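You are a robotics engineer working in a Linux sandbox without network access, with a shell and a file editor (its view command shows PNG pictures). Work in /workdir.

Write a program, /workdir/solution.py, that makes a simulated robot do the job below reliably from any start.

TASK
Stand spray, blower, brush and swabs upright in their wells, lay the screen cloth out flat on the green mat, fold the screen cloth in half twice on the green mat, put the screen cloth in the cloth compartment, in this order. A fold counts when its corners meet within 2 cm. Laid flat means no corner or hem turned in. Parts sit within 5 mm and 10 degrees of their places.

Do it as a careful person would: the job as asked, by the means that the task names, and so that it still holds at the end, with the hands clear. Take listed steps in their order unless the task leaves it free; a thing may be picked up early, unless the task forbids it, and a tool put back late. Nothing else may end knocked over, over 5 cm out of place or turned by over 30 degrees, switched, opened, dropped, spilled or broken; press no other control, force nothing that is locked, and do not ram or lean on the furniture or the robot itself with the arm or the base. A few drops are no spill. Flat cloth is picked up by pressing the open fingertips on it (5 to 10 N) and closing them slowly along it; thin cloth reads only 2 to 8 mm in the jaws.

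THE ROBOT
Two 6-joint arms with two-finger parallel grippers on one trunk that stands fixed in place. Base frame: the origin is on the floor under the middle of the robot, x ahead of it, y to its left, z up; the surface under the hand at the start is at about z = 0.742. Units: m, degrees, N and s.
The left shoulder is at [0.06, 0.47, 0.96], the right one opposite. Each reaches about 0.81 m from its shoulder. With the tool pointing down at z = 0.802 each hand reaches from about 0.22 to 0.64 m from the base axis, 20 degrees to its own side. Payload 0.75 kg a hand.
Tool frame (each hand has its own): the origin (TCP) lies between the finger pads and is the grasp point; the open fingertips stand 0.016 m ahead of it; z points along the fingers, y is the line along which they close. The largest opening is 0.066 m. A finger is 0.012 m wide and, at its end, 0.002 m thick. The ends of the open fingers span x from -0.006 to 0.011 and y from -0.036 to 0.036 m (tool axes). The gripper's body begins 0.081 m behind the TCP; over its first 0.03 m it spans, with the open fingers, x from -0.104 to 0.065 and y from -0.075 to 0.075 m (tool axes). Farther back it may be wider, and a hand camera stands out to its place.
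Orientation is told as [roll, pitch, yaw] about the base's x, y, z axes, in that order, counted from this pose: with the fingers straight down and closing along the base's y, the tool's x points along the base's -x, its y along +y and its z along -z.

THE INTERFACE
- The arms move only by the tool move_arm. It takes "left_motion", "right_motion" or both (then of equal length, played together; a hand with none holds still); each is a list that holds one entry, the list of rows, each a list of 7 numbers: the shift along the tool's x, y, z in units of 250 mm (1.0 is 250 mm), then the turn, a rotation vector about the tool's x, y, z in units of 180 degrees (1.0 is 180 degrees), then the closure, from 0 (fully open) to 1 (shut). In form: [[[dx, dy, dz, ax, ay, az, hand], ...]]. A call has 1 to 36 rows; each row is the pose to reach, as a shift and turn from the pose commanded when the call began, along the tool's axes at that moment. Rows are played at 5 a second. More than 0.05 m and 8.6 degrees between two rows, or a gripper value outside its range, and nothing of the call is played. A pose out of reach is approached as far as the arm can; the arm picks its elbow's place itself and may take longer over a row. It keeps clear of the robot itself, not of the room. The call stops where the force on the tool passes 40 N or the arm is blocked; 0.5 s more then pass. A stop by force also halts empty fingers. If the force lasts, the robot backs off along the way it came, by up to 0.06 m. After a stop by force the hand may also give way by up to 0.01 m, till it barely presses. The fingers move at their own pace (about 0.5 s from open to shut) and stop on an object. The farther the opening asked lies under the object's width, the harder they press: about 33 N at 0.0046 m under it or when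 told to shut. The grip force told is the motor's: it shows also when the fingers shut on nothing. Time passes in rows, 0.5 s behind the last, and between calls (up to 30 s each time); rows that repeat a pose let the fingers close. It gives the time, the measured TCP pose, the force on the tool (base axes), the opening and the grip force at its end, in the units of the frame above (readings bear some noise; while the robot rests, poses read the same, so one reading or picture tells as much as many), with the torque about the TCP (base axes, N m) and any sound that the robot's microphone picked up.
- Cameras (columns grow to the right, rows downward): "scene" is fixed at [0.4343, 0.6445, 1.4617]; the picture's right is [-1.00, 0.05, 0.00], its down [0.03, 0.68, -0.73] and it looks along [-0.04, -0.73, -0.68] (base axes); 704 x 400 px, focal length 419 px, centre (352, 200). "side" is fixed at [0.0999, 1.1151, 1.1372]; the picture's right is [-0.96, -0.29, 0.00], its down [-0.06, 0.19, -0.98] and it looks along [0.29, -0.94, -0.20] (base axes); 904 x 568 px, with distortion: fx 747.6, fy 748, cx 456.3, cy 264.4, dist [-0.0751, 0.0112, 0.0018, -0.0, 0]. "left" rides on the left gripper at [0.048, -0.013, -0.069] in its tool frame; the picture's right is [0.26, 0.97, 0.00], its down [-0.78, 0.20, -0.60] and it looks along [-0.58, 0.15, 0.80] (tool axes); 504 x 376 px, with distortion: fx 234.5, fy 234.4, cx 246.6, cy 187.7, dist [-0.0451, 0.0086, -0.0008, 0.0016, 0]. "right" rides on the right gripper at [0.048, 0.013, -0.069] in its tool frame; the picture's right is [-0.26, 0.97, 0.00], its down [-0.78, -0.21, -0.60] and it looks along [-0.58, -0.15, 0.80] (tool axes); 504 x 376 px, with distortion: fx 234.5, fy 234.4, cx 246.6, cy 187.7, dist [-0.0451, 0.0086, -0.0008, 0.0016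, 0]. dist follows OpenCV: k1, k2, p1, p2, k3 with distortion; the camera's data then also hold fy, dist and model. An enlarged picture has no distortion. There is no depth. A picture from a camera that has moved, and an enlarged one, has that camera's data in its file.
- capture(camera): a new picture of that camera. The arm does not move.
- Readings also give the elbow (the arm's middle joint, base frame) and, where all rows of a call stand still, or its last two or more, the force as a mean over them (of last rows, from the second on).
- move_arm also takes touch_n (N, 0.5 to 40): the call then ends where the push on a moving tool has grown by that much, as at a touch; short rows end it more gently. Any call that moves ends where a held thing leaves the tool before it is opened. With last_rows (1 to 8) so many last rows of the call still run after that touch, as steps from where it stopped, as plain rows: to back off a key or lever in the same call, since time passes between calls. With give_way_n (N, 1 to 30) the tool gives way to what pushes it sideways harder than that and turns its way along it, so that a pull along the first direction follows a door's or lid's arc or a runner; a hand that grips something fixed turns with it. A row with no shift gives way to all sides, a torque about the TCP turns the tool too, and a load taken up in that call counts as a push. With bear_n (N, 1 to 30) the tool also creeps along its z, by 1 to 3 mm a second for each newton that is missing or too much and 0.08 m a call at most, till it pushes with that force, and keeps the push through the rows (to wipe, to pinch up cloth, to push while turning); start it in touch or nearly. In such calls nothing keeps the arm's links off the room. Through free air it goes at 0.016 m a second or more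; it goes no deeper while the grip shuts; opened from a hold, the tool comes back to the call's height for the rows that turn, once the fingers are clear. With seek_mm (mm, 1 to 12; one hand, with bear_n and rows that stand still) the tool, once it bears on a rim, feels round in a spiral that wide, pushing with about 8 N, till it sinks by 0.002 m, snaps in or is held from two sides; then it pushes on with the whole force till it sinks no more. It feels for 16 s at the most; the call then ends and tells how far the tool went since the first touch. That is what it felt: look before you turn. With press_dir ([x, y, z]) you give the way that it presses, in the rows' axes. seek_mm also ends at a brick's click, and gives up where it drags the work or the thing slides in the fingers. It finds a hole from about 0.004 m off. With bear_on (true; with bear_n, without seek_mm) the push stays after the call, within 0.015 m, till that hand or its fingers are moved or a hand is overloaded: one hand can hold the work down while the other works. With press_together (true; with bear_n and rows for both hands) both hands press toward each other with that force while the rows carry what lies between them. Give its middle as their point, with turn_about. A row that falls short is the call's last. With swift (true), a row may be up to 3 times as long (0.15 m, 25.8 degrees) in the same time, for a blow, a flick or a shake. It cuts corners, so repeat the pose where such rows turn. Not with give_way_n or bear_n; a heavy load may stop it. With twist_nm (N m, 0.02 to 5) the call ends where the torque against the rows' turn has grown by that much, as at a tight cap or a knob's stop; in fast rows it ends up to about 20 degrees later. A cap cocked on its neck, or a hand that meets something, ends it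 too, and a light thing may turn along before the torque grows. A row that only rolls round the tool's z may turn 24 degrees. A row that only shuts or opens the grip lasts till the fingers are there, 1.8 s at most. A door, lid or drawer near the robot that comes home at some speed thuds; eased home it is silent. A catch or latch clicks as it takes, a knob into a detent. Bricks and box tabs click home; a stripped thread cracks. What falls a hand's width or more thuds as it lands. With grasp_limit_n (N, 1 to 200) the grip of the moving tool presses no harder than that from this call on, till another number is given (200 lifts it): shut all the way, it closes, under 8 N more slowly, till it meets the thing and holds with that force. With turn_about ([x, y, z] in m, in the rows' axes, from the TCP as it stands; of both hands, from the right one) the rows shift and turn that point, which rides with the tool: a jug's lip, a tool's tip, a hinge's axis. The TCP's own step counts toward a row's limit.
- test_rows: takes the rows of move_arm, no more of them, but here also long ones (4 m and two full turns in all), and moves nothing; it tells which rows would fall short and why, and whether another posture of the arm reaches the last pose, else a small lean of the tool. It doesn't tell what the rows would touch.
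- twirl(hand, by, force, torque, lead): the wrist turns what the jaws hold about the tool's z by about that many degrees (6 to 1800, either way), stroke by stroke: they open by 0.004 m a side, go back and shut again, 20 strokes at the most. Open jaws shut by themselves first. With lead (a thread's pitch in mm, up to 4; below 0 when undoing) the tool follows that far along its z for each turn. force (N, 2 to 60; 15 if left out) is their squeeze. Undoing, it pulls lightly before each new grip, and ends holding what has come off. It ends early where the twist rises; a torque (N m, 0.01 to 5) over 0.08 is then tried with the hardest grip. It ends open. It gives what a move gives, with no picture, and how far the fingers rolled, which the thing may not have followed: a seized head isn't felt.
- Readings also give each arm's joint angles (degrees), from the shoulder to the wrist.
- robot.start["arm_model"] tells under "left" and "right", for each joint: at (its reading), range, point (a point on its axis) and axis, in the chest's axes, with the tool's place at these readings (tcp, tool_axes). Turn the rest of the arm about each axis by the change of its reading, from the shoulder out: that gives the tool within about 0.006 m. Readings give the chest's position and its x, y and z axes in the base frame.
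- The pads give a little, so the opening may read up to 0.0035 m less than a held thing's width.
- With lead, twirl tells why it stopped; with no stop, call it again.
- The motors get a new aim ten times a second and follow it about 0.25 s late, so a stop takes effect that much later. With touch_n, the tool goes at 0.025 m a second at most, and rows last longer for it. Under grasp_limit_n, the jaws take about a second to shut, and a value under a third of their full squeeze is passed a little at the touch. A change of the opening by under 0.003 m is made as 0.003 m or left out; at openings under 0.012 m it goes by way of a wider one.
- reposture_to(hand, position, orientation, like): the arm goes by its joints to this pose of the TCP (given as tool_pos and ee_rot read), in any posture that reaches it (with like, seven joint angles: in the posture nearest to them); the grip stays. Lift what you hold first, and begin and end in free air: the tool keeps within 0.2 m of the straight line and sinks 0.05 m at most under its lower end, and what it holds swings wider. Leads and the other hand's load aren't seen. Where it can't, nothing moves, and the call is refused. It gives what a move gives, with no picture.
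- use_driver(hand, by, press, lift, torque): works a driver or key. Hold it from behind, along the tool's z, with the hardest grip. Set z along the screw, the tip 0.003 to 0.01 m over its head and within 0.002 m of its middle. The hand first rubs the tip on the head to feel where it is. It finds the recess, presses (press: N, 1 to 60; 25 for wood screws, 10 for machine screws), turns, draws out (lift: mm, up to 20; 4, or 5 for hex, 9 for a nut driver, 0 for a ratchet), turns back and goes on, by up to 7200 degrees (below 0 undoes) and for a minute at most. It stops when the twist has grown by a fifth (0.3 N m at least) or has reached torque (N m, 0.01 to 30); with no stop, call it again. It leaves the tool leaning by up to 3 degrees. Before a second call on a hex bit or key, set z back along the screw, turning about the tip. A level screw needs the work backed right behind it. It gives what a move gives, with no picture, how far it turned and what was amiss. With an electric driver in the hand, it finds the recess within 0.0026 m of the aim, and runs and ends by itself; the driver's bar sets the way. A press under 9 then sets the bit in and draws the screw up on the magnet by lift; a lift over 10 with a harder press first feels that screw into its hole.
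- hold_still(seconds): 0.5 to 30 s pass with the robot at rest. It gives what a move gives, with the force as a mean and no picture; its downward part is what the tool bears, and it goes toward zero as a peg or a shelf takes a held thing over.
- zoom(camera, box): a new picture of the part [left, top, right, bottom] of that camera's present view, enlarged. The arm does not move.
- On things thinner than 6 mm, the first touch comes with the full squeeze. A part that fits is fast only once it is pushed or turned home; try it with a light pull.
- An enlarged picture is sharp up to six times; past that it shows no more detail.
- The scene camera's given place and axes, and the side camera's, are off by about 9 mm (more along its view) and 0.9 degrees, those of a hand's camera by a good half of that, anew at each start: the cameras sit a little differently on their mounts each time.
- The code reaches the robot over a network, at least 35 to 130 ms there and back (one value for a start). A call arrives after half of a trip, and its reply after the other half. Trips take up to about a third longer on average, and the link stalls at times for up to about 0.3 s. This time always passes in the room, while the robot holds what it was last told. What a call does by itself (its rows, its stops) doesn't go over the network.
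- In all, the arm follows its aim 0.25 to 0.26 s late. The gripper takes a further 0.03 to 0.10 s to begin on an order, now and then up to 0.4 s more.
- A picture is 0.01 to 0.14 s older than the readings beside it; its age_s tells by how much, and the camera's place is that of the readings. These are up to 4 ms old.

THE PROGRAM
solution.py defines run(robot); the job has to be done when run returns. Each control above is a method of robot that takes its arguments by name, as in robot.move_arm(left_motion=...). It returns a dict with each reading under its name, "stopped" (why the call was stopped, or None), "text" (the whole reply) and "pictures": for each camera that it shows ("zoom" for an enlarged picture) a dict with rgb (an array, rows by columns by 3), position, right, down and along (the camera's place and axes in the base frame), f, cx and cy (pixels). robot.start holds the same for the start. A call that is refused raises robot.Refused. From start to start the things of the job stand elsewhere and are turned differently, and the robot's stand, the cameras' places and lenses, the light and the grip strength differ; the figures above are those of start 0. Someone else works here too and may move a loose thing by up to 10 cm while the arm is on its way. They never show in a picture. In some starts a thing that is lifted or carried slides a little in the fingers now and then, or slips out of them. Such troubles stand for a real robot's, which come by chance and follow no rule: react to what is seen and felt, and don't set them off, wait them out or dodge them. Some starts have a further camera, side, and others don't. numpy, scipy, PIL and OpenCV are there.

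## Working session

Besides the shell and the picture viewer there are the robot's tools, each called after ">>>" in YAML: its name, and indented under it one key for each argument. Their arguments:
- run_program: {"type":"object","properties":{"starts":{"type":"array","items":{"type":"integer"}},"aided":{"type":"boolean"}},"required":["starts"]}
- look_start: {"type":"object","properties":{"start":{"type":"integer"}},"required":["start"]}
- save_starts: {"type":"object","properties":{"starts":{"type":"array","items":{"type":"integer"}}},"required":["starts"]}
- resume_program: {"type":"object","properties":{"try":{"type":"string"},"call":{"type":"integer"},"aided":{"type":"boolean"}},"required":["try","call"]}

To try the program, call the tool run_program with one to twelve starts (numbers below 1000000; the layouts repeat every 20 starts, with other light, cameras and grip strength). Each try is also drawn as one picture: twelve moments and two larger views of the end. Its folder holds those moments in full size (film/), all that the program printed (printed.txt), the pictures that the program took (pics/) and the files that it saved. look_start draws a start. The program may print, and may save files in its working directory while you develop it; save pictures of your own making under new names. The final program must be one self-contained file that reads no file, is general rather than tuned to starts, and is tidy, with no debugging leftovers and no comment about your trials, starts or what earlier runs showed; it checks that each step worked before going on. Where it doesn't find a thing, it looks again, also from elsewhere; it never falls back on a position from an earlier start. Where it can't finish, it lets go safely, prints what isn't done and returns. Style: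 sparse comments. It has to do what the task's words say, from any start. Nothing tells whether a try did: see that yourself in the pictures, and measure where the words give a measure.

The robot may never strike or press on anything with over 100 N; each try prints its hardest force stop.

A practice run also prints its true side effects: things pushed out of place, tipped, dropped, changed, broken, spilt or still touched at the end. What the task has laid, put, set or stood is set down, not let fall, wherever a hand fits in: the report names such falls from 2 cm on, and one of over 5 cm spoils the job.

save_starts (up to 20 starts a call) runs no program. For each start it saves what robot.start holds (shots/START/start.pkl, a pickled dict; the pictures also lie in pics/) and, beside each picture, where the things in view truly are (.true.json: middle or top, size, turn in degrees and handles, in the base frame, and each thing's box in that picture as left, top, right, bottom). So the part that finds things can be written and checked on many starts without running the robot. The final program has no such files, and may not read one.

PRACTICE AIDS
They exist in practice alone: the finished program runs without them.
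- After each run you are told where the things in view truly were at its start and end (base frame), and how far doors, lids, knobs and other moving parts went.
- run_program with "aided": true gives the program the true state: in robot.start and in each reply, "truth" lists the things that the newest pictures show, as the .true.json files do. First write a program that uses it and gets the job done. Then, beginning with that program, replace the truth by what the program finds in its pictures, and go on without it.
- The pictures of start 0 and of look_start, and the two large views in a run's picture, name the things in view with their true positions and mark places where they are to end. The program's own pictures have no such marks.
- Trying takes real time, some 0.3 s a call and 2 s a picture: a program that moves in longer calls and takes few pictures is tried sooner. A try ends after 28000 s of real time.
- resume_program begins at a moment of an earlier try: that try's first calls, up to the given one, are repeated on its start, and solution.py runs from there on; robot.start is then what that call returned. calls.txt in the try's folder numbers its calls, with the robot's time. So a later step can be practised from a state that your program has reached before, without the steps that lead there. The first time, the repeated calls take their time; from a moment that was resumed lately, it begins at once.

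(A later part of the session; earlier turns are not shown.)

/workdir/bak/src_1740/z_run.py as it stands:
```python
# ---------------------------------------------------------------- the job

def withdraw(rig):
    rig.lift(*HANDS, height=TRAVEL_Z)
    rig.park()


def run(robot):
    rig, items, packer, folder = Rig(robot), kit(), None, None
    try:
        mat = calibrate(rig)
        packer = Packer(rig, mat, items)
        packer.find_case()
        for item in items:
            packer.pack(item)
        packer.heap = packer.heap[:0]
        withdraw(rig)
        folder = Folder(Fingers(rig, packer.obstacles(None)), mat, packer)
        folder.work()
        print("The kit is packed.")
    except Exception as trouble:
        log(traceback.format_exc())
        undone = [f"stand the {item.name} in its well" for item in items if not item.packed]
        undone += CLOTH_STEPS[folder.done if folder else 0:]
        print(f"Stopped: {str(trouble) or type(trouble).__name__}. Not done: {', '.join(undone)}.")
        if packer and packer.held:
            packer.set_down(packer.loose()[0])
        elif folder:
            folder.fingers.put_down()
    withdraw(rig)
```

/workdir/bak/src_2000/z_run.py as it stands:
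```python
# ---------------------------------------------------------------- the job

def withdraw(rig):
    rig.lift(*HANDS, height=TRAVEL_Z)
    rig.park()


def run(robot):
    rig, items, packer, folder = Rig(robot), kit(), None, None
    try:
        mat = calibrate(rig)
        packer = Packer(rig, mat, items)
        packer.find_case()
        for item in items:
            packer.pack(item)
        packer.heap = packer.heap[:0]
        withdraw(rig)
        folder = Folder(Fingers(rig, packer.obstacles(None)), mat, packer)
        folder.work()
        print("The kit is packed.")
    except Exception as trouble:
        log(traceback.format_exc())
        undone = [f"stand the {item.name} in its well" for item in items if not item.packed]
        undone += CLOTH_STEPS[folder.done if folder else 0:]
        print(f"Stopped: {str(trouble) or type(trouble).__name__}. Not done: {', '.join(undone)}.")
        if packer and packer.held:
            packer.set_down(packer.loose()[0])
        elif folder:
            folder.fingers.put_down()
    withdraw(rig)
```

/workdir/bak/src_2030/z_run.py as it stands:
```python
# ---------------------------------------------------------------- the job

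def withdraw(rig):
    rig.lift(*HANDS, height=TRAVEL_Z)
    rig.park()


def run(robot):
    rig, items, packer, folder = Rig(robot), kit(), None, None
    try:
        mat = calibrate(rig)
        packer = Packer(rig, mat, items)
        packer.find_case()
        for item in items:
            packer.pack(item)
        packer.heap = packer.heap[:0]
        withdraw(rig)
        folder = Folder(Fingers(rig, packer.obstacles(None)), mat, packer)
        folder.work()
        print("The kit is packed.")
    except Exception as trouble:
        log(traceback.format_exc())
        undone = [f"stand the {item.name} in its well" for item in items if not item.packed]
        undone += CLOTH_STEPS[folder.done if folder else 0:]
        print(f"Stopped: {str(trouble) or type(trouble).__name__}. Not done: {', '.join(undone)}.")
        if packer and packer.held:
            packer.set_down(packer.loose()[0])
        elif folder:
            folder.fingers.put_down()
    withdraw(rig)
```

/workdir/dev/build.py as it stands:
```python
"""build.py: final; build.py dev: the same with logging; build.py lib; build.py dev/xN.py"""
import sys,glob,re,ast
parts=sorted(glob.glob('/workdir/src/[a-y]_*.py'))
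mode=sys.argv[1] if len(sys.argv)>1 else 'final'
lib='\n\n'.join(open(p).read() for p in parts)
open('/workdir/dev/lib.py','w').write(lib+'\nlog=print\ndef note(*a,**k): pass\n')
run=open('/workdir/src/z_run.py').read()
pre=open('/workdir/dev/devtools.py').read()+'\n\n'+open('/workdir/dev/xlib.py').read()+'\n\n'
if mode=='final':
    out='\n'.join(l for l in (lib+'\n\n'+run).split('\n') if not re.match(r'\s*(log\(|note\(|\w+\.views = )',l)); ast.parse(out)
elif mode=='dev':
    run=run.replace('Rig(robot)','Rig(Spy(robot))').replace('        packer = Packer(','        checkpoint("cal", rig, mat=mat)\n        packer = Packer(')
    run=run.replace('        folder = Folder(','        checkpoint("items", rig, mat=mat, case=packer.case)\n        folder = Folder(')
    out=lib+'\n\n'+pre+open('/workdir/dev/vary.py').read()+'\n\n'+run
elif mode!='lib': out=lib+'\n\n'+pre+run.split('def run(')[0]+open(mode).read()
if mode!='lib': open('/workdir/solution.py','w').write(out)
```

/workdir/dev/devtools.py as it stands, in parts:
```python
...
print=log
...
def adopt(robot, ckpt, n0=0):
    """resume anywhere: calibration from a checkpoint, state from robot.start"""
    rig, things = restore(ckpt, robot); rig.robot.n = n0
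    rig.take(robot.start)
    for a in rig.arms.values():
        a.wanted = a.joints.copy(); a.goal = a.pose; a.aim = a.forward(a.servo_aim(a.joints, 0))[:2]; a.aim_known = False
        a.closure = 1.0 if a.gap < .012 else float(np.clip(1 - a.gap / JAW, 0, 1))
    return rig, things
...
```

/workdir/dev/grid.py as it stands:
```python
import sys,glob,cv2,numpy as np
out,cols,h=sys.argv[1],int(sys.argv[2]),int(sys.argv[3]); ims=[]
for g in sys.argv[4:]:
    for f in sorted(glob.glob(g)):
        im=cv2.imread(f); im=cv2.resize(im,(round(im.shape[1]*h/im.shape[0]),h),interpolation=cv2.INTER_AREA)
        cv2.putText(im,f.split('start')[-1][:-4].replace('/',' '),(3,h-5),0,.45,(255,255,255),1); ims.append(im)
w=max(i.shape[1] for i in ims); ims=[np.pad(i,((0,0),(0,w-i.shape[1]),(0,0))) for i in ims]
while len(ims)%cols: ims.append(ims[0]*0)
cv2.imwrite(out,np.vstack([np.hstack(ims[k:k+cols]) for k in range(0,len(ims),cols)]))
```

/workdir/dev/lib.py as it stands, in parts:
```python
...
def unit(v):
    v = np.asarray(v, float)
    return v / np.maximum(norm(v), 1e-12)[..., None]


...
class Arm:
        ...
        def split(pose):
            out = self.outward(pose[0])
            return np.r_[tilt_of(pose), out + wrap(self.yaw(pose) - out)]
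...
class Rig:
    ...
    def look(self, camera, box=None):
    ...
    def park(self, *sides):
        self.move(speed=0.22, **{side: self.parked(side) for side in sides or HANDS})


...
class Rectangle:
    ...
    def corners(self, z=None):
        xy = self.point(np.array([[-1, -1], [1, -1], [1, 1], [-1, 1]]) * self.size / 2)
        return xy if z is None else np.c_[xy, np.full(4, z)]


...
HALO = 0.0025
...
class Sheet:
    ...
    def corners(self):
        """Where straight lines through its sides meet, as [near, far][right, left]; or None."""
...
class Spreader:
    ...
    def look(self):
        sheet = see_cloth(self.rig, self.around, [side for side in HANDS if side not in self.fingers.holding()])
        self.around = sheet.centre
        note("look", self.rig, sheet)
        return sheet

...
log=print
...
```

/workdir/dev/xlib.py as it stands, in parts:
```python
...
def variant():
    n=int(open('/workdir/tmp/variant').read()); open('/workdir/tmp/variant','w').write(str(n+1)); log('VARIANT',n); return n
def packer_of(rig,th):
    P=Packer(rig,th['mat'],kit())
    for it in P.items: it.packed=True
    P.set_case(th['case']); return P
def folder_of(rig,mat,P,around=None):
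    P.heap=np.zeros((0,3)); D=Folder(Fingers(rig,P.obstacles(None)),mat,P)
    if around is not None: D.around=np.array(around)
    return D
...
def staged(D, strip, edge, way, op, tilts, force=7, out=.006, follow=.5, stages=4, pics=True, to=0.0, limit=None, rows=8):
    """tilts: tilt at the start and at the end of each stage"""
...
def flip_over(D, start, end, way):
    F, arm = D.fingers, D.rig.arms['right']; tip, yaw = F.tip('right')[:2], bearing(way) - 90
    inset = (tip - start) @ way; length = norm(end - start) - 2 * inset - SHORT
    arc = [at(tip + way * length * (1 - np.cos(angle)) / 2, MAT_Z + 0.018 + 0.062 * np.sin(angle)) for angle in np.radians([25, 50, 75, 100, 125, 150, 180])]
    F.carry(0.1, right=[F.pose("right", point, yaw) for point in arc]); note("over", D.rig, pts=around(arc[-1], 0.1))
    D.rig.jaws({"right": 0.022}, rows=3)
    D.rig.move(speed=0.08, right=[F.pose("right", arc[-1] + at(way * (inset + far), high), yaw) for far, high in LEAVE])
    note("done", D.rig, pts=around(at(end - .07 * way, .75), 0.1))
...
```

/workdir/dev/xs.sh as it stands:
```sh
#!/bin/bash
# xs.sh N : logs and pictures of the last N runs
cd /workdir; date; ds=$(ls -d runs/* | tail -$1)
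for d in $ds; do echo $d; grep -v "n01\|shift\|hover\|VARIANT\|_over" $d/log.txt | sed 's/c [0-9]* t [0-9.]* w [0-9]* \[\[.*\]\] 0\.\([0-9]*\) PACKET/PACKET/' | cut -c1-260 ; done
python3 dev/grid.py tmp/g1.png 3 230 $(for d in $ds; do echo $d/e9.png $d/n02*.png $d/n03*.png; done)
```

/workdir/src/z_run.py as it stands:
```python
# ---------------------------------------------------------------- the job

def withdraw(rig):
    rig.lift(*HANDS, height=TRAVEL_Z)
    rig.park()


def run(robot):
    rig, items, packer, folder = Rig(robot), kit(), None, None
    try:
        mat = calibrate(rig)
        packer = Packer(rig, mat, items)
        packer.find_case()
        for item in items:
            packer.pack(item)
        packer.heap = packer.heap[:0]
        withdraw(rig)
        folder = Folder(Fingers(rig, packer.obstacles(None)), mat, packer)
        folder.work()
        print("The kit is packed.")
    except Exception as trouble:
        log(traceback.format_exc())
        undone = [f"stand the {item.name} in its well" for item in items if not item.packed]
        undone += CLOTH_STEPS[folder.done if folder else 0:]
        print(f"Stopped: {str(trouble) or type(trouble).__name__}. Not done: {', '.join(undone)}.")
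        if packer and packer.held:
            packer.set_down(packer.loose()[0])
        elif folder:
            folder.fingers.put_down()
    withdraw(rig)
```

>>> resume_program:
  try: "082_start92"
  call: 395
  aided: true

```text
start 92: the program ran to its end; ended at 715 s after 20 calls; force stops 0; side effects: none; picture: runs/090_start92/film.png
truly, at the start (base frame, m): spray bottle middle [0.671, 0.18, 0.799], turned -5.0 degrees; air blower middle [0.531, 0.235, 0.802], turned -98.0 degrees; dust brush middle [0.54, 0.17, 0.795], turned -102.0 degrees; swab tube middle [0.41, 0.357, 0.784], turned 119.0 degrees; screen cloth middle [0.33, 0.152, 0.759], its own corners [[0.305, 0.256, 0.741], [0.335, 0.163, 0.741], [0.421, 0.034, 0.743], [0.272, 0.184, 0.772]], 20% lying open; green mat top [0.46, -0.12, 0.742], turned 90.0 degrees; cloth compartment top [0.386, -0.455, 0.744], turned -90.0 degrees; sound lead middle [0.376, 0.575, 0.743]; video plug middle [0.511, 0.671, 0.746], turned -90.0 degrees; sound plug middle [0.513, 0.604, 0.745], turned -90.0 degrees; sound plug middle [0.513, 0.546, 0.745], turned -90.0 degrees; network lead middle [0.376, 0.45, 0.743]; network plug middle [0.512, 0.479, 0.747], turned -90.0 degrees; network plug middle [0.512, 0.421, 0.747], turned -90.0 degrees
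truly, at the end (base frame, m): spray bottle middle [0.523, -0.38, 0.803], turned -52.0 degrees; air blower middle [0.523, -0.436, 0.806], turned -113.0 degrees; dust brush middle [0.522, -0.489, 0.799], turned -120.0 degrees; swab tube middle [0.523, -0.533, 0.788], turned 78.0 degrees; screen cloth middle [0.394, -0.02, 0.748], its own corners [[0.46, 0.046, 0.743], [0.445, 0.045, 0.752], [0.463, 0.063, 0.743], [0.467, 0.04, 0.746]], 26% lying open; green mat top [0.46, -0.12, 0.742], turned 90.0 degrees; cloth compartment top [0.386, -0.455, 0.744], turned -90.0 degrees; sound lead middle [0.376, 0.575, 0.743]; network lead middle [0.376, 0.45, 0.743]; sound plug middle [0.513, 0.546, 0.745], turned -90.0 degrees; network plug middle [0.512, 0.479, 0.747], turned -90.0 degrees; sound plug middle [0.513, 0.604, 0.745], turned -90.0 degrees; network plug middle [0.512, 0.421, 0.747], turned -90.0 degrees; video plug middle [0.511, 0.671, 0.746], turned -90.0 degrees
```

>>> resume_program:
  try: "082_start92"
  call: 395
  aided: true

```text
start 92: the program ran to its end; ended at 718 s after 21 calls; force stops 0; side effects: none; picture: runs/091_start92/film.png
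truly, at the start (base frame, m): spray bottle middle [0.671, 0.18, 0.799], turned -5.0 degrees; air blower middle [0.531, 0.235, 0.802], turned -98.0 degrees; dust brush middle [0.54, 0.17, 0.795], turned -102.0 degrees; swab tube middle [0.41, 0.357, 0.784], turned 119.0 degrees; screen cloth middle [0.33, 0.152, 0.759], its own corners [[0.305, 0.256, 0.741], [0.335, 0.163, 0.741], [0.421, 0.034, 0.743], [0.272, 0.184, 0.772]], 20% lying open; green mat top [0.46, -0.12, 0.742], turned 90.0 degrees; cloth compartment top [0.386, -0.455, 0.744], turned -90.0 degrees; sound lead middle [0.376, 0.575, 0.743]; video plug middle [0.511, 0.671, 0.746], turned -90.0 degrees; sound plug middle [0.513, 0.604, 0.745], turned -90.0 degrees; sound plug middle [0.513, 0.546, 0.745], turned -90.0 degrees; network lead middle [0.376, 0.45, 0.743]; network plug middle [0.512, 0.479, 0.747], turned -90.0 degrees; network plug middle [0.512, 0.421, 0.747], turned -90.0 degrees
truly, at the end (base frame, m): spray bottle middle [0.523, -0.38, 0.803], turned -52.0 degrees; air blower middle [0.523, -0.436, 0.806], turned -113.0 degrees; dust brush middle [0.522, -0.489, 0.799], turned -120.0 degrees; swab tube middle [0.523, -0.533, 0.788], turned 78.0 degrees; screen cloth middle [0.394, -0.02, 0.748], its own corners [[0.459, 0.047, 0.743], [0.446, 0.044, 0.757], [0.463, 0.062, 0.743], [0.467, 0.041, 0.745]], 27% lying open; green mat top [0.46, -0.12, 0.742], turned 90.0 degrees; cloth compartment top [0.386, -0.455, 0.744], turned -90.0 degrees; sound lead middle [0.376, 0.575, 0.743]; network lead middle [0.376, 0.45, 0.743]; sound plug middle [0.513, 0.546, 0.745], turned -90.0 degrees; network plug middle [0.512, 0.479, 0.747], turned -90.0 degrees; sound plug middle [0.513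, 0.604, 0.745], turned -90.0 degrees; network plug middle [0.512, 0.421, 0.747], turned -90.0 degrees; video plug middle [0.511, 0.671, 0.746], turned -90.0 degrees
```

>>> resume_program:
  try: "082_start92"
  call: 395
  aided: true

```text
start 92: the program ran to its end; ended at 718 s after 27 calls; force stops 0; side effects: none; picture: runs/092_start92/film.png
truly, at the start (base frame, m): spray bottle middle [0.671, 0.18, 0.799], turned -5.0 degrees; air blower middle [0.531, 0.235, 0.802], turned -98.0 degrees; dust brush middle [0.54, 0.17, 0.795], turned -102.0 degrees; swab tube middle [0.41, 0.357, 0.784], turned 119.0 degrees; screen cloth middle [0.33, 0.152, 0.759], its own corners [[0.305, 0.256, 0.741], [0.335, 0.163, 0.741], [0.421, 0.034, 0.743], [0.272, 0.184, 0.772]], 20% lying open; green mat top [0.46, -0.12, 0.742], turned 90.0 degrees; cloth compartment top [0.386, -0.455, 0.744], turned -90.0 degrees; sound lead middle [0.376, 0.575, 0.743]; video plug middle [0.511, 0.671, 0.746], turned -90.0 degrees; sound plug middle [0.513, 0.604, 0.745], turned -90.0 degrees; sound plug middle [0.513, 0.546, 0.745], turned -90.0 degrees; network lead middle [0.376, 0.45, 0.743]; network plug middle [0.512, 0.479, 0.747], turned -90.0 degrees; network plug middle [0.512, 0.421, 0.747], turned -90.0 degrees
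truly, at the end (base frame, m): spray bottle middle [0.523, -0.38, 0.803], turned -52.0 degrees; air blower middle [0.523, -0.436, 0.806], turned -113.0 degrees; dust brush middle [0.522, -0.489, 0.799], turned -120.0 degrees; swab tube middle [0.523, -0.533, 0.788], turned 78.0 degrees; screen cloth middle [0.392, -0.024, 0.748], its own corners [[0.459, 0.045, 0.743], [0.44, 0.036, 0.755], [0.458, 0.062, 0.743], [0.466, 0.037, 0.746]], 26% lying open; green mat top [0.46, -0.12, 0.742], turned 90.0 degrees; cloth compartment top [0.386, -0.455, 0.744], turned -90.0 degrees; sound lead middle [0.376, 0.575, 0.743]; network lead middle [0.376, 0.45, 0.743]; sound plug middle [0.513, 0.546, 0.745], turned -90.0 degrees; network plug middle [0.512, 0.479, 0.747], turned -90.0 degrees; sound plug middle [0.513, 0.604, 0.745], turned -90.0 degrees; network plug middle [0.512, 0.421, 0.747], turned -90.0 degrees; video plug middle [0.511, 0.671, 0.746], turned -90.0 degrees
```

```bash
cd /workdir; dev/xs.sh 3
```

```text
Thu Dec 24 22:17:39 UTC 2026
runs/090_start92
(0.036, 0.0017, 0.007) {}
   press tilt 3.01 outer/inner in -3.7 32.3 z -0.7 1.2 gap 0.0361 0.1 [-2.3, -3.2, 18.6]
   stage tilt 14.42 outer/inner in 30.0 35.0 z -0.1 1.1 gap 0.0051 5.3 [5.5, -1.1, 15.4]
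   up tilt 14.11 outer/inner in 30.6 33.0 z 10.9 11.5 gap 0.0025 26.5 [-5.1, -3.2, -2.9]
n03_done PACKET max 27 [[1, -3, 1], [-14, -4, 10], [4, 14, 1], [8, -8, 4]] top 44 [0.066, 0.0221] 
runs/091_start92
(0.036, 0.0022, 0.006) {'rows': 12}
   press tilt 3.46 outer/inner in -6.0 30.5 z -0.8 1.4 gap 0.0365 1.2 [-6.8, -3.6, 19.0]
   stage tilt 22.25 outer/inner in 30.8 32.9 z 1.0 1.9 gap 0.0023 22.0 [3.8, -0.7, 6.3]
   up tilt 22.30 outer/inner in 30.8 32.9 z 14.9 15.8 gap 0.0023 21.3 [0.3, 1.2, -2.5]
n03_done PACKET max 28 [[0, -2, 1], [-13, -5, 15], [4, 13, 1], [8, -8, 3]] top 30 [0.066, 0.022] 
runs/092_start92
(0.042, 0.0017, 0.007) {'stages': 4}
   press tilt 2.60 outer/inner in -3.4 38.9 z -0.9 1.1 gap 0.0423 0.7 [0.5, 0.5, 19.8]
   stage tilt 2.91 outer/inner in 3.2 34.4 z -0.3 1.3 gap 0.0312 0.0 [-5.0, -6.8, 8.1]
   stage tilt 4.42 outer/inner in 14.5 35.7 z -0.5 1.2 gap 0.0212 0.4 [-1.4, -4.6, 14.0]
   stage tilt 9.51 outer/inner in 26.8 37.8 z -0.4 1.4 gap 0.0112 2.9 [-1.0, -2.3, 12.7]
   stage tilt 14.13 outer/inner in 31.5 37.7 z 0.2 1.8 gap 0.0064 5.7 [4.9, -5.7, 18.9]
   up tilt 14.02 outer/inner in 33.4 35.6 z 11.6 12.2 gap 0.0023 26.4 [-3.4, -2.3, -1.6]
n03_done PACKET max 33 [[3, 0, 1], [-16, -9, 13], [2, 17, 1], [10, -8, 4]] top 43 [0.066, 0.0216] 
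```

View /workdir/tmp/g1.png

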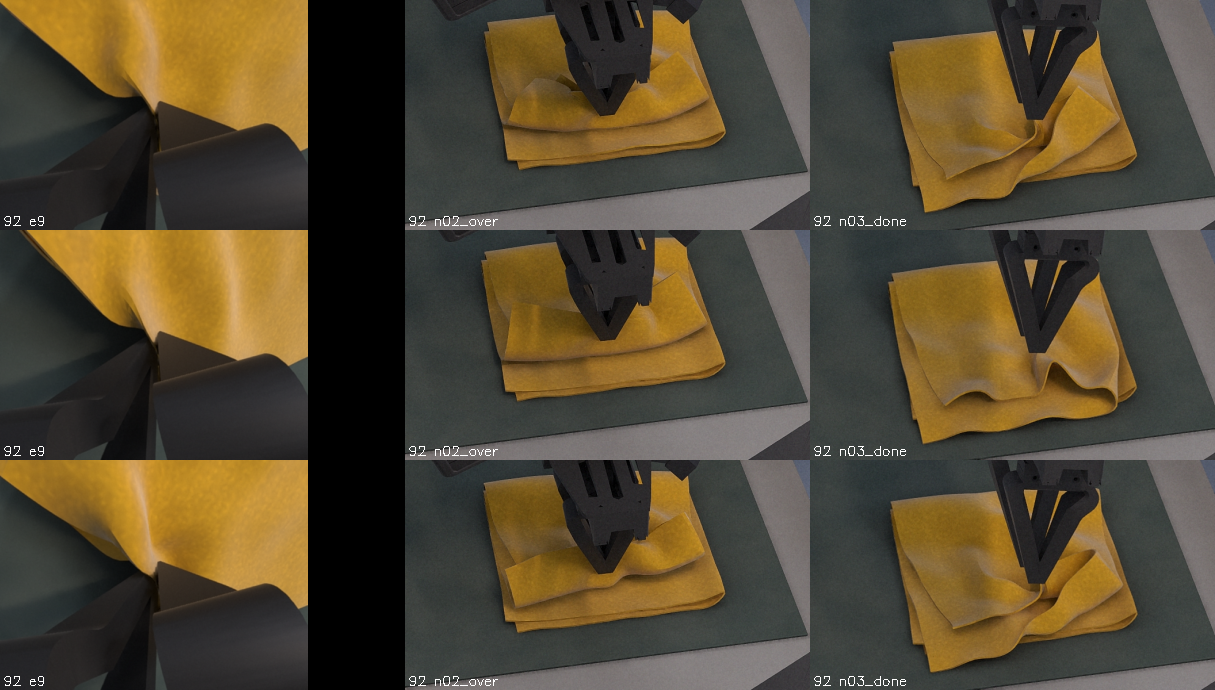

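```bash
cd /workdir; cat > dev/x41.py <<'E'
def run(robot):
  try:
    rig, th = adopt(robot, '/workdir/runs/082_start92/items.ckpt', 395); mat = th['mat']; P = packer_of(rig, th)
    D = folder_of(rig, mat, P, (.40, -.09)); v = variant()
    strip = D.look(); start, end = strip.corners().mean(0); way = unit(end - start); rig.park('left')
    op, tilt, dx, more = [(.036, 0, 0, dict(force=16)), (.036, 2, 0, dict(rows=2)), (.036, 2, 0, dict(follow=.1)), (.036, 2, .009, {}), (.036, 2, -.009, {})][v]; log(op, tilt, dx, more)
    start, end = start + [dx, 0], end + [dx, 0]
    staged(D, strip, start + HALO * way, way, op, [tilt] * 2, stages=1, pics=False, **more)
    flip_over(D, start, end, way)
  except Exception: log(traceback.format_exc())
E
echo 0 > tmp/variant; python3 dev/build.py dev/x41.py
```

```text
(no output)
```

>>> resume_program:
  try: "082_start92"
  call: 395
  aided: true

```text
start 92: the program ran to its end; ended at 715 s after 20 calls; force stops 0; side effects: none; picture: runs/093_start92/film.png
truly, at the start (base frame, m): spray bottle middle [0.671, 0.18, 0.799], turned -5.0 degrees; air blower middle [0.531, 0.235, 0.802], turned -98.0 degrees; dust brush middle [0.54, 0.17, 0.795], turned -102.0 degrees; swab tube middle [0.41, 0.357, 0.784], turned 119.0 degrees; screen cloth middle [0.33, 0.152, 0.759], its own corners [[0.305, 0.256, 0.741], [0.335, 0.163, 0.741], [0.421, 0.034, 0.743], [0.272, 0.184, 0.772]], 20% lying open; green mat top [0.46, -0.12, 0.742], turned 90.0 degrees; cloth compartment top [0.386, -0.455, 0.744], turned -90.0 degrees; sound lead middle [0.376, 0.575, 0.743]; video plug middle [0.511, 0.671, 0.746], turned -90.0 degrees; sound plug middle [0.513, 0.604, 0.745], turned -90.0 degrees; sound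 plug middle [0.513, 0.546, 0.745], turned -90.0 degrees; network lead middle [0.376, 0.45, 0.743]; network plug middle [0.512, 0.479, 0.747], turned -90.0 degrees; network plug middle [0.512, 0.421, 0.747], turned -90.0 degrees
truly, at the end (base frame, m): spray bottle middle [0.523, -0.38, 0.803], turned -52.0 degrees; air blower middle [0.523, -0.436, 0.806], turned -113.0 degrees; dust brush middle [0.522, -0.489, 0.799], turned -120.0 degrees; swab tube middle [0.523, -0.533, 0.788], turned 78.0 degrees; screen cloth middle [0.397, -0.022, 0.748], its own corners [[0.459, 0.049, 0.743], [0.472, 0.034, 0.747], [0.47, 0.053, 0.746], [0.466, 0.043, 0.745]], 27% lying open; green mat top [0.46, -0.12, 0.742], turned 90.0 degrees; cloth compartment top [0.386, -0.455, 0.744], turned -90.0 degrees; sound lead middle [0.376, 0.575, 0.743]; network lead middle [0.376, 0.45, 0.743]; sound plug middle [0.513, 0.546, 0.745], turned -90.0 degrees; network plug middle [0.512, 0.479, 0.747], turned -90.0 degrees; sound plug middle [0.513, 0.604, 0.745], turned -90.0 degrees; network plug middle [0.512, 0.421, 0.747], turned -90.0 degrees; video plug middle [0.511, 0.671, 0.746], turned -90.0 degrees
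```

>>> resume_program:
  try: "082_start92"
  call: 395
  aided: true

```text
start 92: the program ran to its end; ended at 719 s after 20 calls; force stops 0; side effects: none; picture: runs/094_start92/film.png
truly, at the start (base frame, m): spray bottle middle [0.671, 0.18, 0.799], turned -5.0 degrees; air blower middle [0.531, 0.235, 0.802], turned -98.0 degrees; dust brush middle [0.54, 0.17, 0.795], turned -102.0 degrees; swab tube middle [0.41, 0.357, 0.784], turned 119.0 degrees; screen cloth middle [0.33, 0.152, 0.759], its own corners [[0.305, 0.256, 0.741], [0.335, 0.163, 0.741], [0.421, 0.034, 0.743], [0.272, 0.184, 0.772]], 20% lying open; green mat top [0.46, -0.12, 0.742], turned 90.0 degrees; cloth compartment top [0.386, -0.455, 0.744], turned -90.0 degrees; sound lead middle [0.376, 0.575, 0.743]; video plug middle [0.511, 0.671, 0.746], turned -90.0 degrees; sound plug middle [0.513, 0.604, 0.745], turned -90.0 degrees; sound plug middle [0.513, 0.546, 0.745], turned -90.0 degrees; network lead middle [0.376, 0.45, 0.743]; network plug middle [0.512, 0.479, 0.747], turned -90.0 degrees; network plug middle [0.512, 0.421, 0.747], turned -90.0 degrees
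truly, at the end (base frame, m): spray bottle middle [0.523, -0.38, 0.803], turned -52.0 degrees; air blower middle [0.523, -0.436, 0.806], turned -113.0 degrees; dust brush middle [0.522, -0.489, 0.799], turned -120.0 degrees; swab tube middle [0.523, -0.533, 0.788], turned 78.0 degrees; screen cloth middle [0.395, -0.022, 0.749], its own corners [[0.459, 0.043, 0.743], [0.45, 0.041, 0.758], [0.464, 0.066, 0.743], [0.466, 0.036, 0.743]], 28% lying open; green mat top [0.46, -0.12, 0.742], turned 90.0 degrees; cloth compartment top [0.386, -0.455, 0.744], turned -90.0 degrees; sound lead middle [0.376, 0.575, 0.743]; network lead middle [0.376, 0.45, 0.743]; sound plug middle [0.513, 0.546, 0.745], turned -90.0 degrees; network plug middle [0.512, 0.479, 0.747], turned -90.0 degrees; sound plug middle [0.513, 0.604, 0.745], turned -90.0 degrees; network plug middle [0.512, 0.421, 0.747], turned -90.0 degrees; video plug middle [0.511, 0.671, 0.746], turned -90.0 degrees
```

>>> resume_program:
  try: "082_start92"
  call: 395
  aided: true

```text
start 92: the program ran to its end; ended at 718 s after 21 calls; force stops 0; side effects: none; picture: runs/095_start92/film.png
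truly, at the start (base frame, m): spray bottle middle [0.671, 0.18, 0.799], turned -5.0 degrees; air blower middle [0.531, 0.235, 0.802], turned -98.0 degrees; dust brush middle [0.54, 0.17, 0.795], turned -102.0 degrees; swab tube middle [0.41, 0.357, 0.784], turned 119.0 degrees; screen cloth middle [0.33, 0.152, 0.759], its own corners [[0.305, 0.256, 0.741], [0.335, 0.163, 0.741], [0.421, 0.034, 0.743], [0.272, 0.184, 0.772]], 20% lying open; green mat top [0.46, -0.12, 0.742], turned 90.0 degrees; cloth compartment top [0.386, -0.455, 0.744], turned -90.0 degrees; sound lead middle [0.376, 0.575, 0.743]; video plug middle [0.511, 0.671, 0.746], turned -90.0 degrees; sound plug middle [0.513, 0.604, 0.745], turned -90.0 degrees; sound plug middle [0.513, 0.546, 0.745], turned -90.0 degrees; network lead middle [0.376, 0.45, 0.743]; network plug middle [0.512, 0.479, 0.747], turned -90.0 degrees; network plug middle [0.512, 0.421, 0.747], turned -90.0 degrees
truly, at the end (base frame, m): spray bottle middle [0.523, -0.38, 0.803], turned -52.0 degrees; air blower middle [0.523, -0.436, 0.806], turned -113.0 degrees; dust brush middle [0.522, -0.489, 0.799], turned -120.0 degrees; swab tube middle [0.523, -0.533, 0.788], turned 78.0 degrees; screen cloth middle [0.395, -0.013, 0.748], its own corners [[0.458, 0.044, 0.743], [0.464, 0.059, 0.749], [0.46, 0.084, 0.743], [0.466, 0.033, 0.746]], 29% lying open; green mat top [0.46, -0.12, 0.742], turned 90.0 degrees; cloth compartment top [0.386, -0.455, 0.744], turned -90.0 degrees; sound lead middle [0.376, 0.575, 0.743]; network lead middle [0.376, 0.45, 0.743]; sound plug middle [0.513, 0.546, 0.745], turned -90.0 degrees; network plug middle [0.512, 0.479, 0.747], turned -90.0 degrees; sound plug middle [0.513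, 0.604, 0.745], turned -90.0 degrees; network plug middle [0.512, 0.421, 0.747], turned -90.0 degrees; video plug middle [0.511, 0.671, 0.746], turned -90.0 degrees
```

>>> resume_program:
  try: "082_start92"
  call: 395
  aided: true

```text
start 92: the program ran to its end; ended at 720 s after 20 calls; force stops 0; side effects: none; picture: runs/096_start92/film.png
truly, at the start (base frame, m): spray bottle middle [0.671, 0.18, 0.799], turned -5.0 degrees; air blower middle [0.531, 0.235, 0.802], turned -98.0 degrees; dust brush middle [0.54, 0.17, 0.795], turned -102.0 degrees; swab tube middle [0.41, 0.357, 0.784], turned 119.0 degrees; screen cloth middle [0.33, 0.152, 0.759], its own corners [[0.305, 0.256, 0.741], [0.335, 0.163, 0.741], [0.421, 0.034, 0.743], [0.272, 0.184, 0.772]], 20% lying open; green mat top [0.46, -0.12, 0.742], turned 90.0 degrees; cloth compartment top [0.386, -0.455, 0.744], turned -90.0 degrees; sound lead middle [0.376, 0.575, 0.743]; video plug middle [0.511, 0.671, 0.746], turned -90.0 degrees; sound plug middle [0.513, 0.604, 0.745], turned -90.0 degrees; sound plug middle [0.513, 0.546, 0.745], turned -90.0 degrees; network lead middle [0.376, 0.45, 0.743]; network plug middle [0.512, 0.479, 0.747], turned -90.0 degrees; network plug middle [0.512, 0.421, 0.747], turned -90.0 degrees
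truly, at the end (base frame, m): spray bottle middle [0.523, -0.38, 0.803], turned -52.0 degrees; air blower middle [0.523, -0.436, 0.806], turned -113.0 degrees; dust brush middle [0.522, -0.489, 0.799], turned -120.0 degrees; swab tube middle [0.523, -0.533, 0.788], turned 78.0 degrees; screen cloth middle [0.396, -0.019, 0.747], its own corners [[0.459, 0.046, 0.743], [0.466, 0.043, 0.763], [0.469, 0.063, 0.745], [0.467, 0.038, 0.744]], 28% lying open; green mat top [0.46, -0.12, 0.742], turned 90.0 degrees; cloth compartment top [0.386, -0.455, 0.744], turned -90.0 degrees; sound lead middle [0.376, 0.575, 0.743]; network lead middle [0.376, 0.45, 0.743]; sound plug middle [0.513, 0.546, 0.745], turned -90.0 degrees; network plug middle [0.512, 0.479, 0.747], turned -90.0 degrees; sound plug middle [0.513, 0.604, 0.745], turned -90.0 degrees; network plug middle [0.512, 0.421, 0.747], turned -90.0 degrees; video plug middle [0.511, 0.671, 0.746], turned -90.0 degrees
```

>>> resume_program:
  try: "082_start92"
  call: 395
  aided: true

```text
start 92: the program ran to its end; ended at 716 s after 20 calls; force stops 0; side effects: none; picture: runs/097_start92/film.png
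truly, at the start (base frame, m): spray bottle middle [0.671, 0.18, 0.799], turned -5.0 degrees; air blower middle [0.531, 0.235, 0.802], turned -98.0 degrees; dust brush middle [0.54, 0.17, 0.795], turned -102.0 degrees; swab tube middle [0.41, 0.357, 0.784], turned 119.0 degrees; screen cloth middle [0.33, 0.152, 0.759], its own corners [[0.305, 0.256, 0.741], [0.335, 0.163, 0.741], [0.421, 0.034, 0.743], [0.272, 0.184, 0.772]], 20% lying open; green mat top [0.46, -0.12, 0.742], turned 90.0 degrees; cloth compartment top [0.386, -0.455, 0.744], turned -90.0 degrees; sound lead middle [0.376, 0.575, 0.743]; video plug middle [0.511, 0.671, 0.746], turned -90.0 degrees; sound plug middle [0.513, 0.604, 0.745], turned -90.0 degrees; sound plug middle [0.513, 0.546, 0.745], turned -90.0 degrees; network lead middle [0.376, 0.45, 0.743]; network plug middle [0.512, 0.479, 0.747], turned -90.0 degrees; network plug middle [0.512, 0.421, 0.747], turned -90.0 degrees
truly, at the end (base frame, m): spray bottle middle [0.523, -0.38, 0.803], turned -52.0 degrees; air blower middle [0.523, -0.436, 0.806], turned -113.0 degrees; dust brush middle [0.522, -0.489, 0.799], turned -120.0 degrees; swab tube middle [0.523, -0.533, 0.788], turned 78.0 degrees; screen cloth middle [0.392, -0.018, 0.747], its own corners [[0.459, 0.045, 0.743], [0.377, -0.021, 0.767], [0.466, 0.066, 0.743], [0.463, 0.04, 0.744]], 27% lying open; green mat top [0.46, -0.12, 0.742], turned 90.0 degrees; cloth compartment top [0.386, -0.455, 0.744], turned -90.0 degrees; sound lead middle [0.376, 0.575, 0.743]; network lead middle [0.376, 0.45, 0.743]; sound plug middle [0.513, 0.546, 0.745], turned -90.0 degrees; network plug middle [0.512, 0.479, 0.747], turned -90.0 degrees; sound plug middle [0.513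, 0.604, 0.745], turned -90.0 degrees; network plug middle [0.512, 0.421, 0.747], turned -90.0 degrees; video plug middle [0.511, 0.671, 0.746], turned -90.0 degrees
```

```bash
cd /workdir; dev/xs.sh 5
```

```text
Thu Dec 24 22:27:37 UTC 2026
runs/093_start92
0.036 0 0 {'force': 16}
   press tilt 0.47 outer/inner in -3.3 31.6 z 0.5 0.8 gap 0.035 0.0 [-10.8, -7.7, 25.3]
   stage tilt 0.61 outer/inner in 27.2 30.8 z 1.2 1.3 gap 0.0036 4.0 [-10.5, -12.8, 19.8]
   up tilt 0.52 outer/inner in 27.6 30.8 z 5.8 5.8 gap 0.0032 2.5 [-0.6, -1.1, -0.7]
n03_done PACKET max 20 [[-8, 4, 1], [5, -11, 5], [3, 8, 4], [-1, -2, 3]] top 24 [0.066, 0.0218] 
runs/094_start92
0.036 2 0 {'rows': 2}
   press tilt 2.40 outer/inner in -3.3 32.1 z -0.4 1.1 gap 0.0354 0.0 [-5.4, -2.9, 17.2]
   stage tilt 2.27 outer/inner in 25.1 27.6 z 1.3 1.4 gap 0.0025 25.9 [-9.5, -12.3, 12.7]
   up tilt 2.16 outer/inner in 25.4 27.7 z 11.9 12.0 gap 0.0023 26.2 [-3.9, -2.9, -2.5]
n03_done PACKET max 32 [[-1, -4, 1], [-10, -5, 16], [4, 20, 1], [6, -11, 1]] top 44 [0.066, 0.0218] 
runs/095_start92
0.036 2 0 {'follow': 0.1}
   press tilt 2.29 outer/inner in -4.5 31.0 z -0.5 0.9 gap 0.0355 0.0 [-4.0, -2.1, 15.6]
   stage tilt 1.92 outer/inner in 10.3 17.5 z 2.3 2.6 gap 0.0072 18.1 [-11.5, -9.7, 13.4]
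   up tilt 2.10 outer/inner in 13.5 16.5 z 17.0 17.1 gap 0.003 7.3 [2.9, 2.4, -1.2]
n03_done PACKET max 51 [[-4, -11, 1], [2, 4, 7], [-2, 29, 1], [4, -22, 4]] top 29 [0.066, 0.022] 
runs/096_start92
0.036 2 0.009 {}
   press tilt 2.28 outer/inner in -2.9 32.4 z -0.4 1.0 gap 0.0354 0.1 [-2.2, -2.7, 16.7]
   stage tilt 2.07 outer/inner in 24.7 27.6 z 1.0 1.1 gap 0.0029 26.3 [-9.9, -10.8, 12.0]
   up tilt 2.07 outer/inner in 25.3 28.0 z 13.1 13.2 gap 0.0027 26.1 [-7.9, -5.1, -1.9]
n03_done PACKET max 27 [[-6, -2, 1], [1, -5, 21], [4, 16, 3], [2, -10, 2]] top 21 [0.066, 0.0215] 
runs/097_start92
0.036 2 -0.009 {}
   press tilt 2.40 outer/inner in -3.4 32.0 z -0.5 1.0 gap 0.0354 0.1 [-5.9, -5.7, 17.3]
   stage tilt 1.98 outer/inner in 25.2 28.4 z 1.1 1.2 gap 0.0032 26.3 [-5.0, -6.9, 11.1]
   up tilt 1.67 outer/inner in 25.0 28.1 z 12.0 12.1 gap 0.0031 26.1 [-0.5, -1.4, -2.7]
n03_done c 415 t 715.6 w 64 [[0.459, 0.045, 0.743], [0.377, -0.021, 0.767], [0.466, 0.066, 0.743], [0.463, 0.04, 0.744]] 0.27  [0.066, 0.0215] 
```

View /workdir/tmp/g1.png

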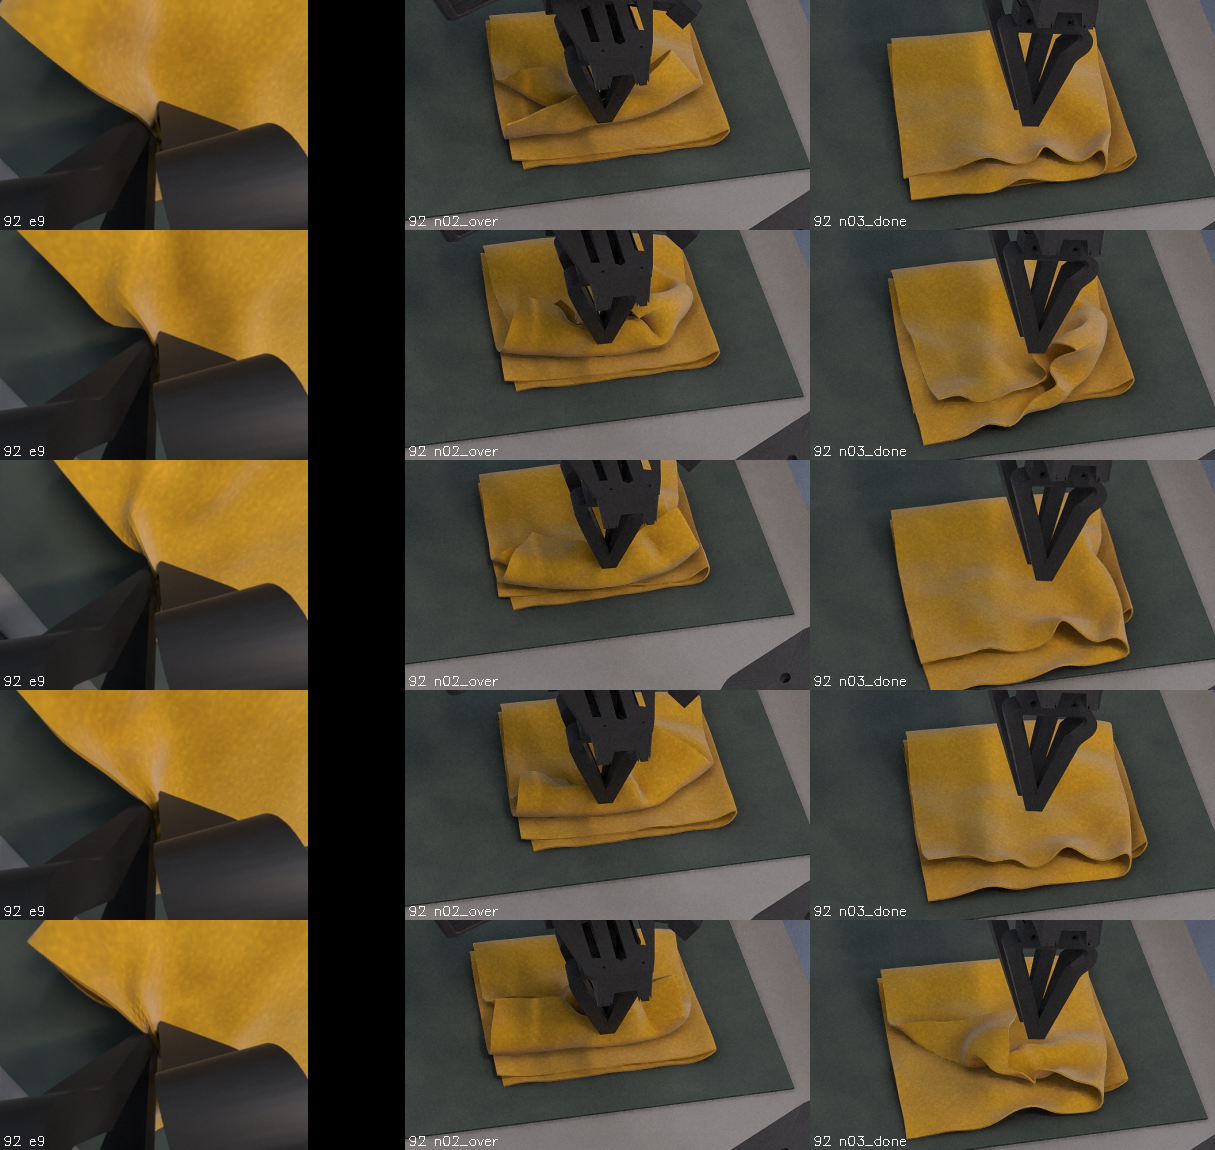

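```bash
cd /workdir; cat > dev/cls.py <<'E'
import sys,re,glob,numpy as np,ast
for d in sorted(sum((glob.glob(a) for a in sys.argv[1:]),[])):
    flat=None;strip=None;first=True
    for l in open(d+'/log.txt'):
        m=re.search(r'_look c \d+ t \S+ w \d+ (\[\[.*?\]\]) ([\d.]+) (\w*)',l)
        if m:
            c=np.array(ast.literal_eval(m[1])); o=float(m[2])
            if o>.9: flat=c; first=True
            if 'STRIP' in l: strip=c
        if l.startswith('scooped') and first and flat is not None and strip is not None:
            first=False; q=flat[:,:2]-flat[:,:2].mean(0); nm=['%s%s'%('NF'[int(a>0)],'RL'[int(b>0)]) for a,b in q]
            nr,fr=nm.index('NR'),nm.index('FR')
            print(d[5:],'gap %.1f'%(float(l.split()[1])*1000),'in %.0f'%(float(l.split()[2])*1000),nm,'NRpar',nr%2,'FR-NR in strip',((strip[fr]-strip[nr])*1000).round(), 'z',((strip[[nr,fr],2]-.742)*1000).round(),'pos',strip[nr,:2])
E
python3 dev/cls.py 'runs/082_*' 'runs/083_*'; grep -h "n01_look" runs/08[01]_*/log.txt runs/05[456]*/log.txt | head -8 | cut -c1-220
```

```text
082_start84 gap 5.4 in 25 ['NR', 'NL', 'FL', 'FR'] NRpar 0 FR-NR in strip [4. 5. 0.] z [1. 1.] pos [ 0.461 -0.248]
082_start85 gap 5.1 in 27 ['NR', 'NL', 'FL', 'FR'] NRpar 0 FR-NR in strip [-2. 16. 24.] z [ 1. 25.] pos [ 0.457 -0.252]
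082_start86 gap 2.6 in 22 ['NL', 'NR', 'FR', 'FL'] NRpar 1 FR-NR in strip [1. 1. 1.] z [1. 2.] pos [ 0.464 -0.244]
082_start87 gap 6.8 in 27 ['FL', 'FR', 'NR', 'NL'] NRpar 0 FR-NR in strip [1. 9. 2.] z [1. 3.] pos [ 0.46  -0.249]
082_start88 gap 3.2 in 27 ['FR', 'FL', 'NL', 'NR'] NRpar 1 FR-NR in strip [4. 2. 2.] z [1. 3.] pos [ 0.458 -0.248]
082_start89 gap 4.0 in 25 ['NR', 'NL', 'FL', 'FR'] NRpar 0 FR-NR in strip [-6. 16.  2.] z [1. 3.] pos [ 0.453 -0.245]
082_start90 gap 3.2 in 26 ['NR', 'FR', 'FL', 'NL'] NRpar 0 FR-NR in strip [ 3. 11.  3.] z [1. 4.] pos [ 0.46  -0.246]
082_start91 gap 4.4 in 29 ['NR', 'FR', 'FL', 'NL'] NRpar 0 FR-NR in strip [ 3. 12. 13.] z [ 2. 15.] pos [ 0.457 -0.25 ]
082_start92 gap 2.6 in 27 ['NL', 'NR', 'FR', 'FL'] NRpar 1 FR-NR in strip [ 6. -1.  1.] z [1. 2.] pos [ 0.459 -0.249]
082_start94 gap 6.8 in 26 ['FL', 'FR', 'NR', 'NL'] NRpar 0 FR-NR in strip [ 1. 12. 11.] z [ 1. 12.] pos [ 0.458 -0.249]
082_start95 gap 3.1 in 25 ['NR', 'FR', 'FL', 'NL'] NRpar 0 FR-NR in strip [7. 8. 8.] z [1. 9.] pos [ 0.454 -0.252]
083_start100 gap 3.2 in 34 ['FR', 'FL', 'NL', 'NR'] NRpar 1 FR-NR in strip [5. 2. 0.] z [1. 1.] pos [ 0.46  -0.246]
083_start102 gap 2.4 in 31 ['FR', 'NR', 'NL', 'FL'] NRpar 1 FR-NR in strip [ 21. -17.   8.] z [1. 9.] pos [ 0.444 -0.233]
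083_start103 gap 3.0 in 36 ['NL', 'NR', 'FR', 'FL'] NRpar 1 FR-NR in strip [-7.  6. 13.] z [ 7. 20.] pos [ 0.457 -0.248]
083_start105 gap 3.3 in 31 ['NR', 'FR', 'FL', 'NL'] NRpar 0 FR-NR in strip [6. 2. 0.] z [1. 1.] pos [ 0.455 -0.25 ]
083_start106 gap 2.9 in 34 ['FR', 'NR', 'NL', 'FL'] NRpar 1 FR-NR in strip [ 6. -1.  2.] z [4. 6.] pos [ 0.458 -0.247]
083_start107 gap 2.7 in 39 ['FR', 'FL', 'NL', 'NR'] NRpar 1 FR-NR in strip [5. 0. 4.] z [11. 15.] pos [ 0.455 -0.243]
083_start96 gap 2.3 in 31 ['NL', 'NR', 'FR', 'FL'] NRpar 1 FR-NR in strip [ 7. -4.  1.] z [1. 2.] pos [ 0.458 -0.247]
083_start96 gap 7.0 in 30 ['NR', 'NL', 'FL', 'FR'] NRpar 0 FR-NR in strip [ 6.  6. -1.] z [4. 3.] pos [ 0.456 -0.251]
083_start97 gap 4.6 in 33 ['NR', 'FR', 'FL', 'NL'] NRpar 0 FR-NR in strip [7. 5. 4.] z [1. 5.] pos [ 0.456 -0.25 ]
083_start98 gap 3.5 in 38 ['NR', 'FR', 'FL', 'NL'] NRpar 0 FR-NR in strip [4. 2. 9.] z [ 1. 10.] pos [ 0.46  -0.246]
083_start99 gap 2.7 in 30 ['NR', 'NL', 'FL', 'FR'] NRpar 0 FR-NR in strip [ 5.  4. 11.] z [ 1. 12.] pos [ 0.455 -0.249]
n01_look c 377 t 703.1 w 6 [[0.429, -0.244, 0.743], [0.431, -0.233, 0.761], [0.512, 0.038, 0.744], [0.507, 0.042, 0.743]] 0.51 STRIP [5, -4, 1]=6 [2, 11, 18]=21 [0.066, 0.0657] ('area 0.494', [0.148, 0.3])
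n01_look c 377 t 703.1 w 6 [[0.429, -0.244, 0.743], [0.431, -0.233, 0.761], [0.512, 0.038, 0.744], [0.507, 0.042, 0.743]] 0.51 STRIP [5, -4, 1]=6 [2, 11, 18]=21 [0.066, 0.0657] ('area 0.494', [0.148, 0.3])
n01_look c 361 t 620.7 w 5 [[0.461, 0.057, 0.746], [0.463, -0.237, 0.743], [0.457, -0.241, 0.743], [0.458, 0.053, 0.744]] 0.53 STRIP [3, 4, 2]=5 [-6, -4, 0]=7 [0.0659, 0.0659] ('area 0.505', [0.148, 0.3])
n01_look c 361 t 620.7 w 6 [[0.461, 0.057, 0.746], [0.463, -0.237, 0.743], [0.457, -0.241, 0.743], [0.458, 0.053, 0.744]] 0.53 STRIP [3, 4, 2]=5 [-6, -4, 0]=7 [0.0659, 0.0659] ('area 0.505', [0.148, 0.3])
n01_look c 361 t 620.7 w 7 [[0.461, 0.057, 0.746], [0.463, -0.237, 0.743], [0.457, -0.241, 0.743], [0.458, 0.053, 0.744]] 0.53 STRIP [3, 4, 2]=5 [-6, -4, 0]=7 [0.0659, 0.0659] ('area 0.505', [0.148, 0.3])
```

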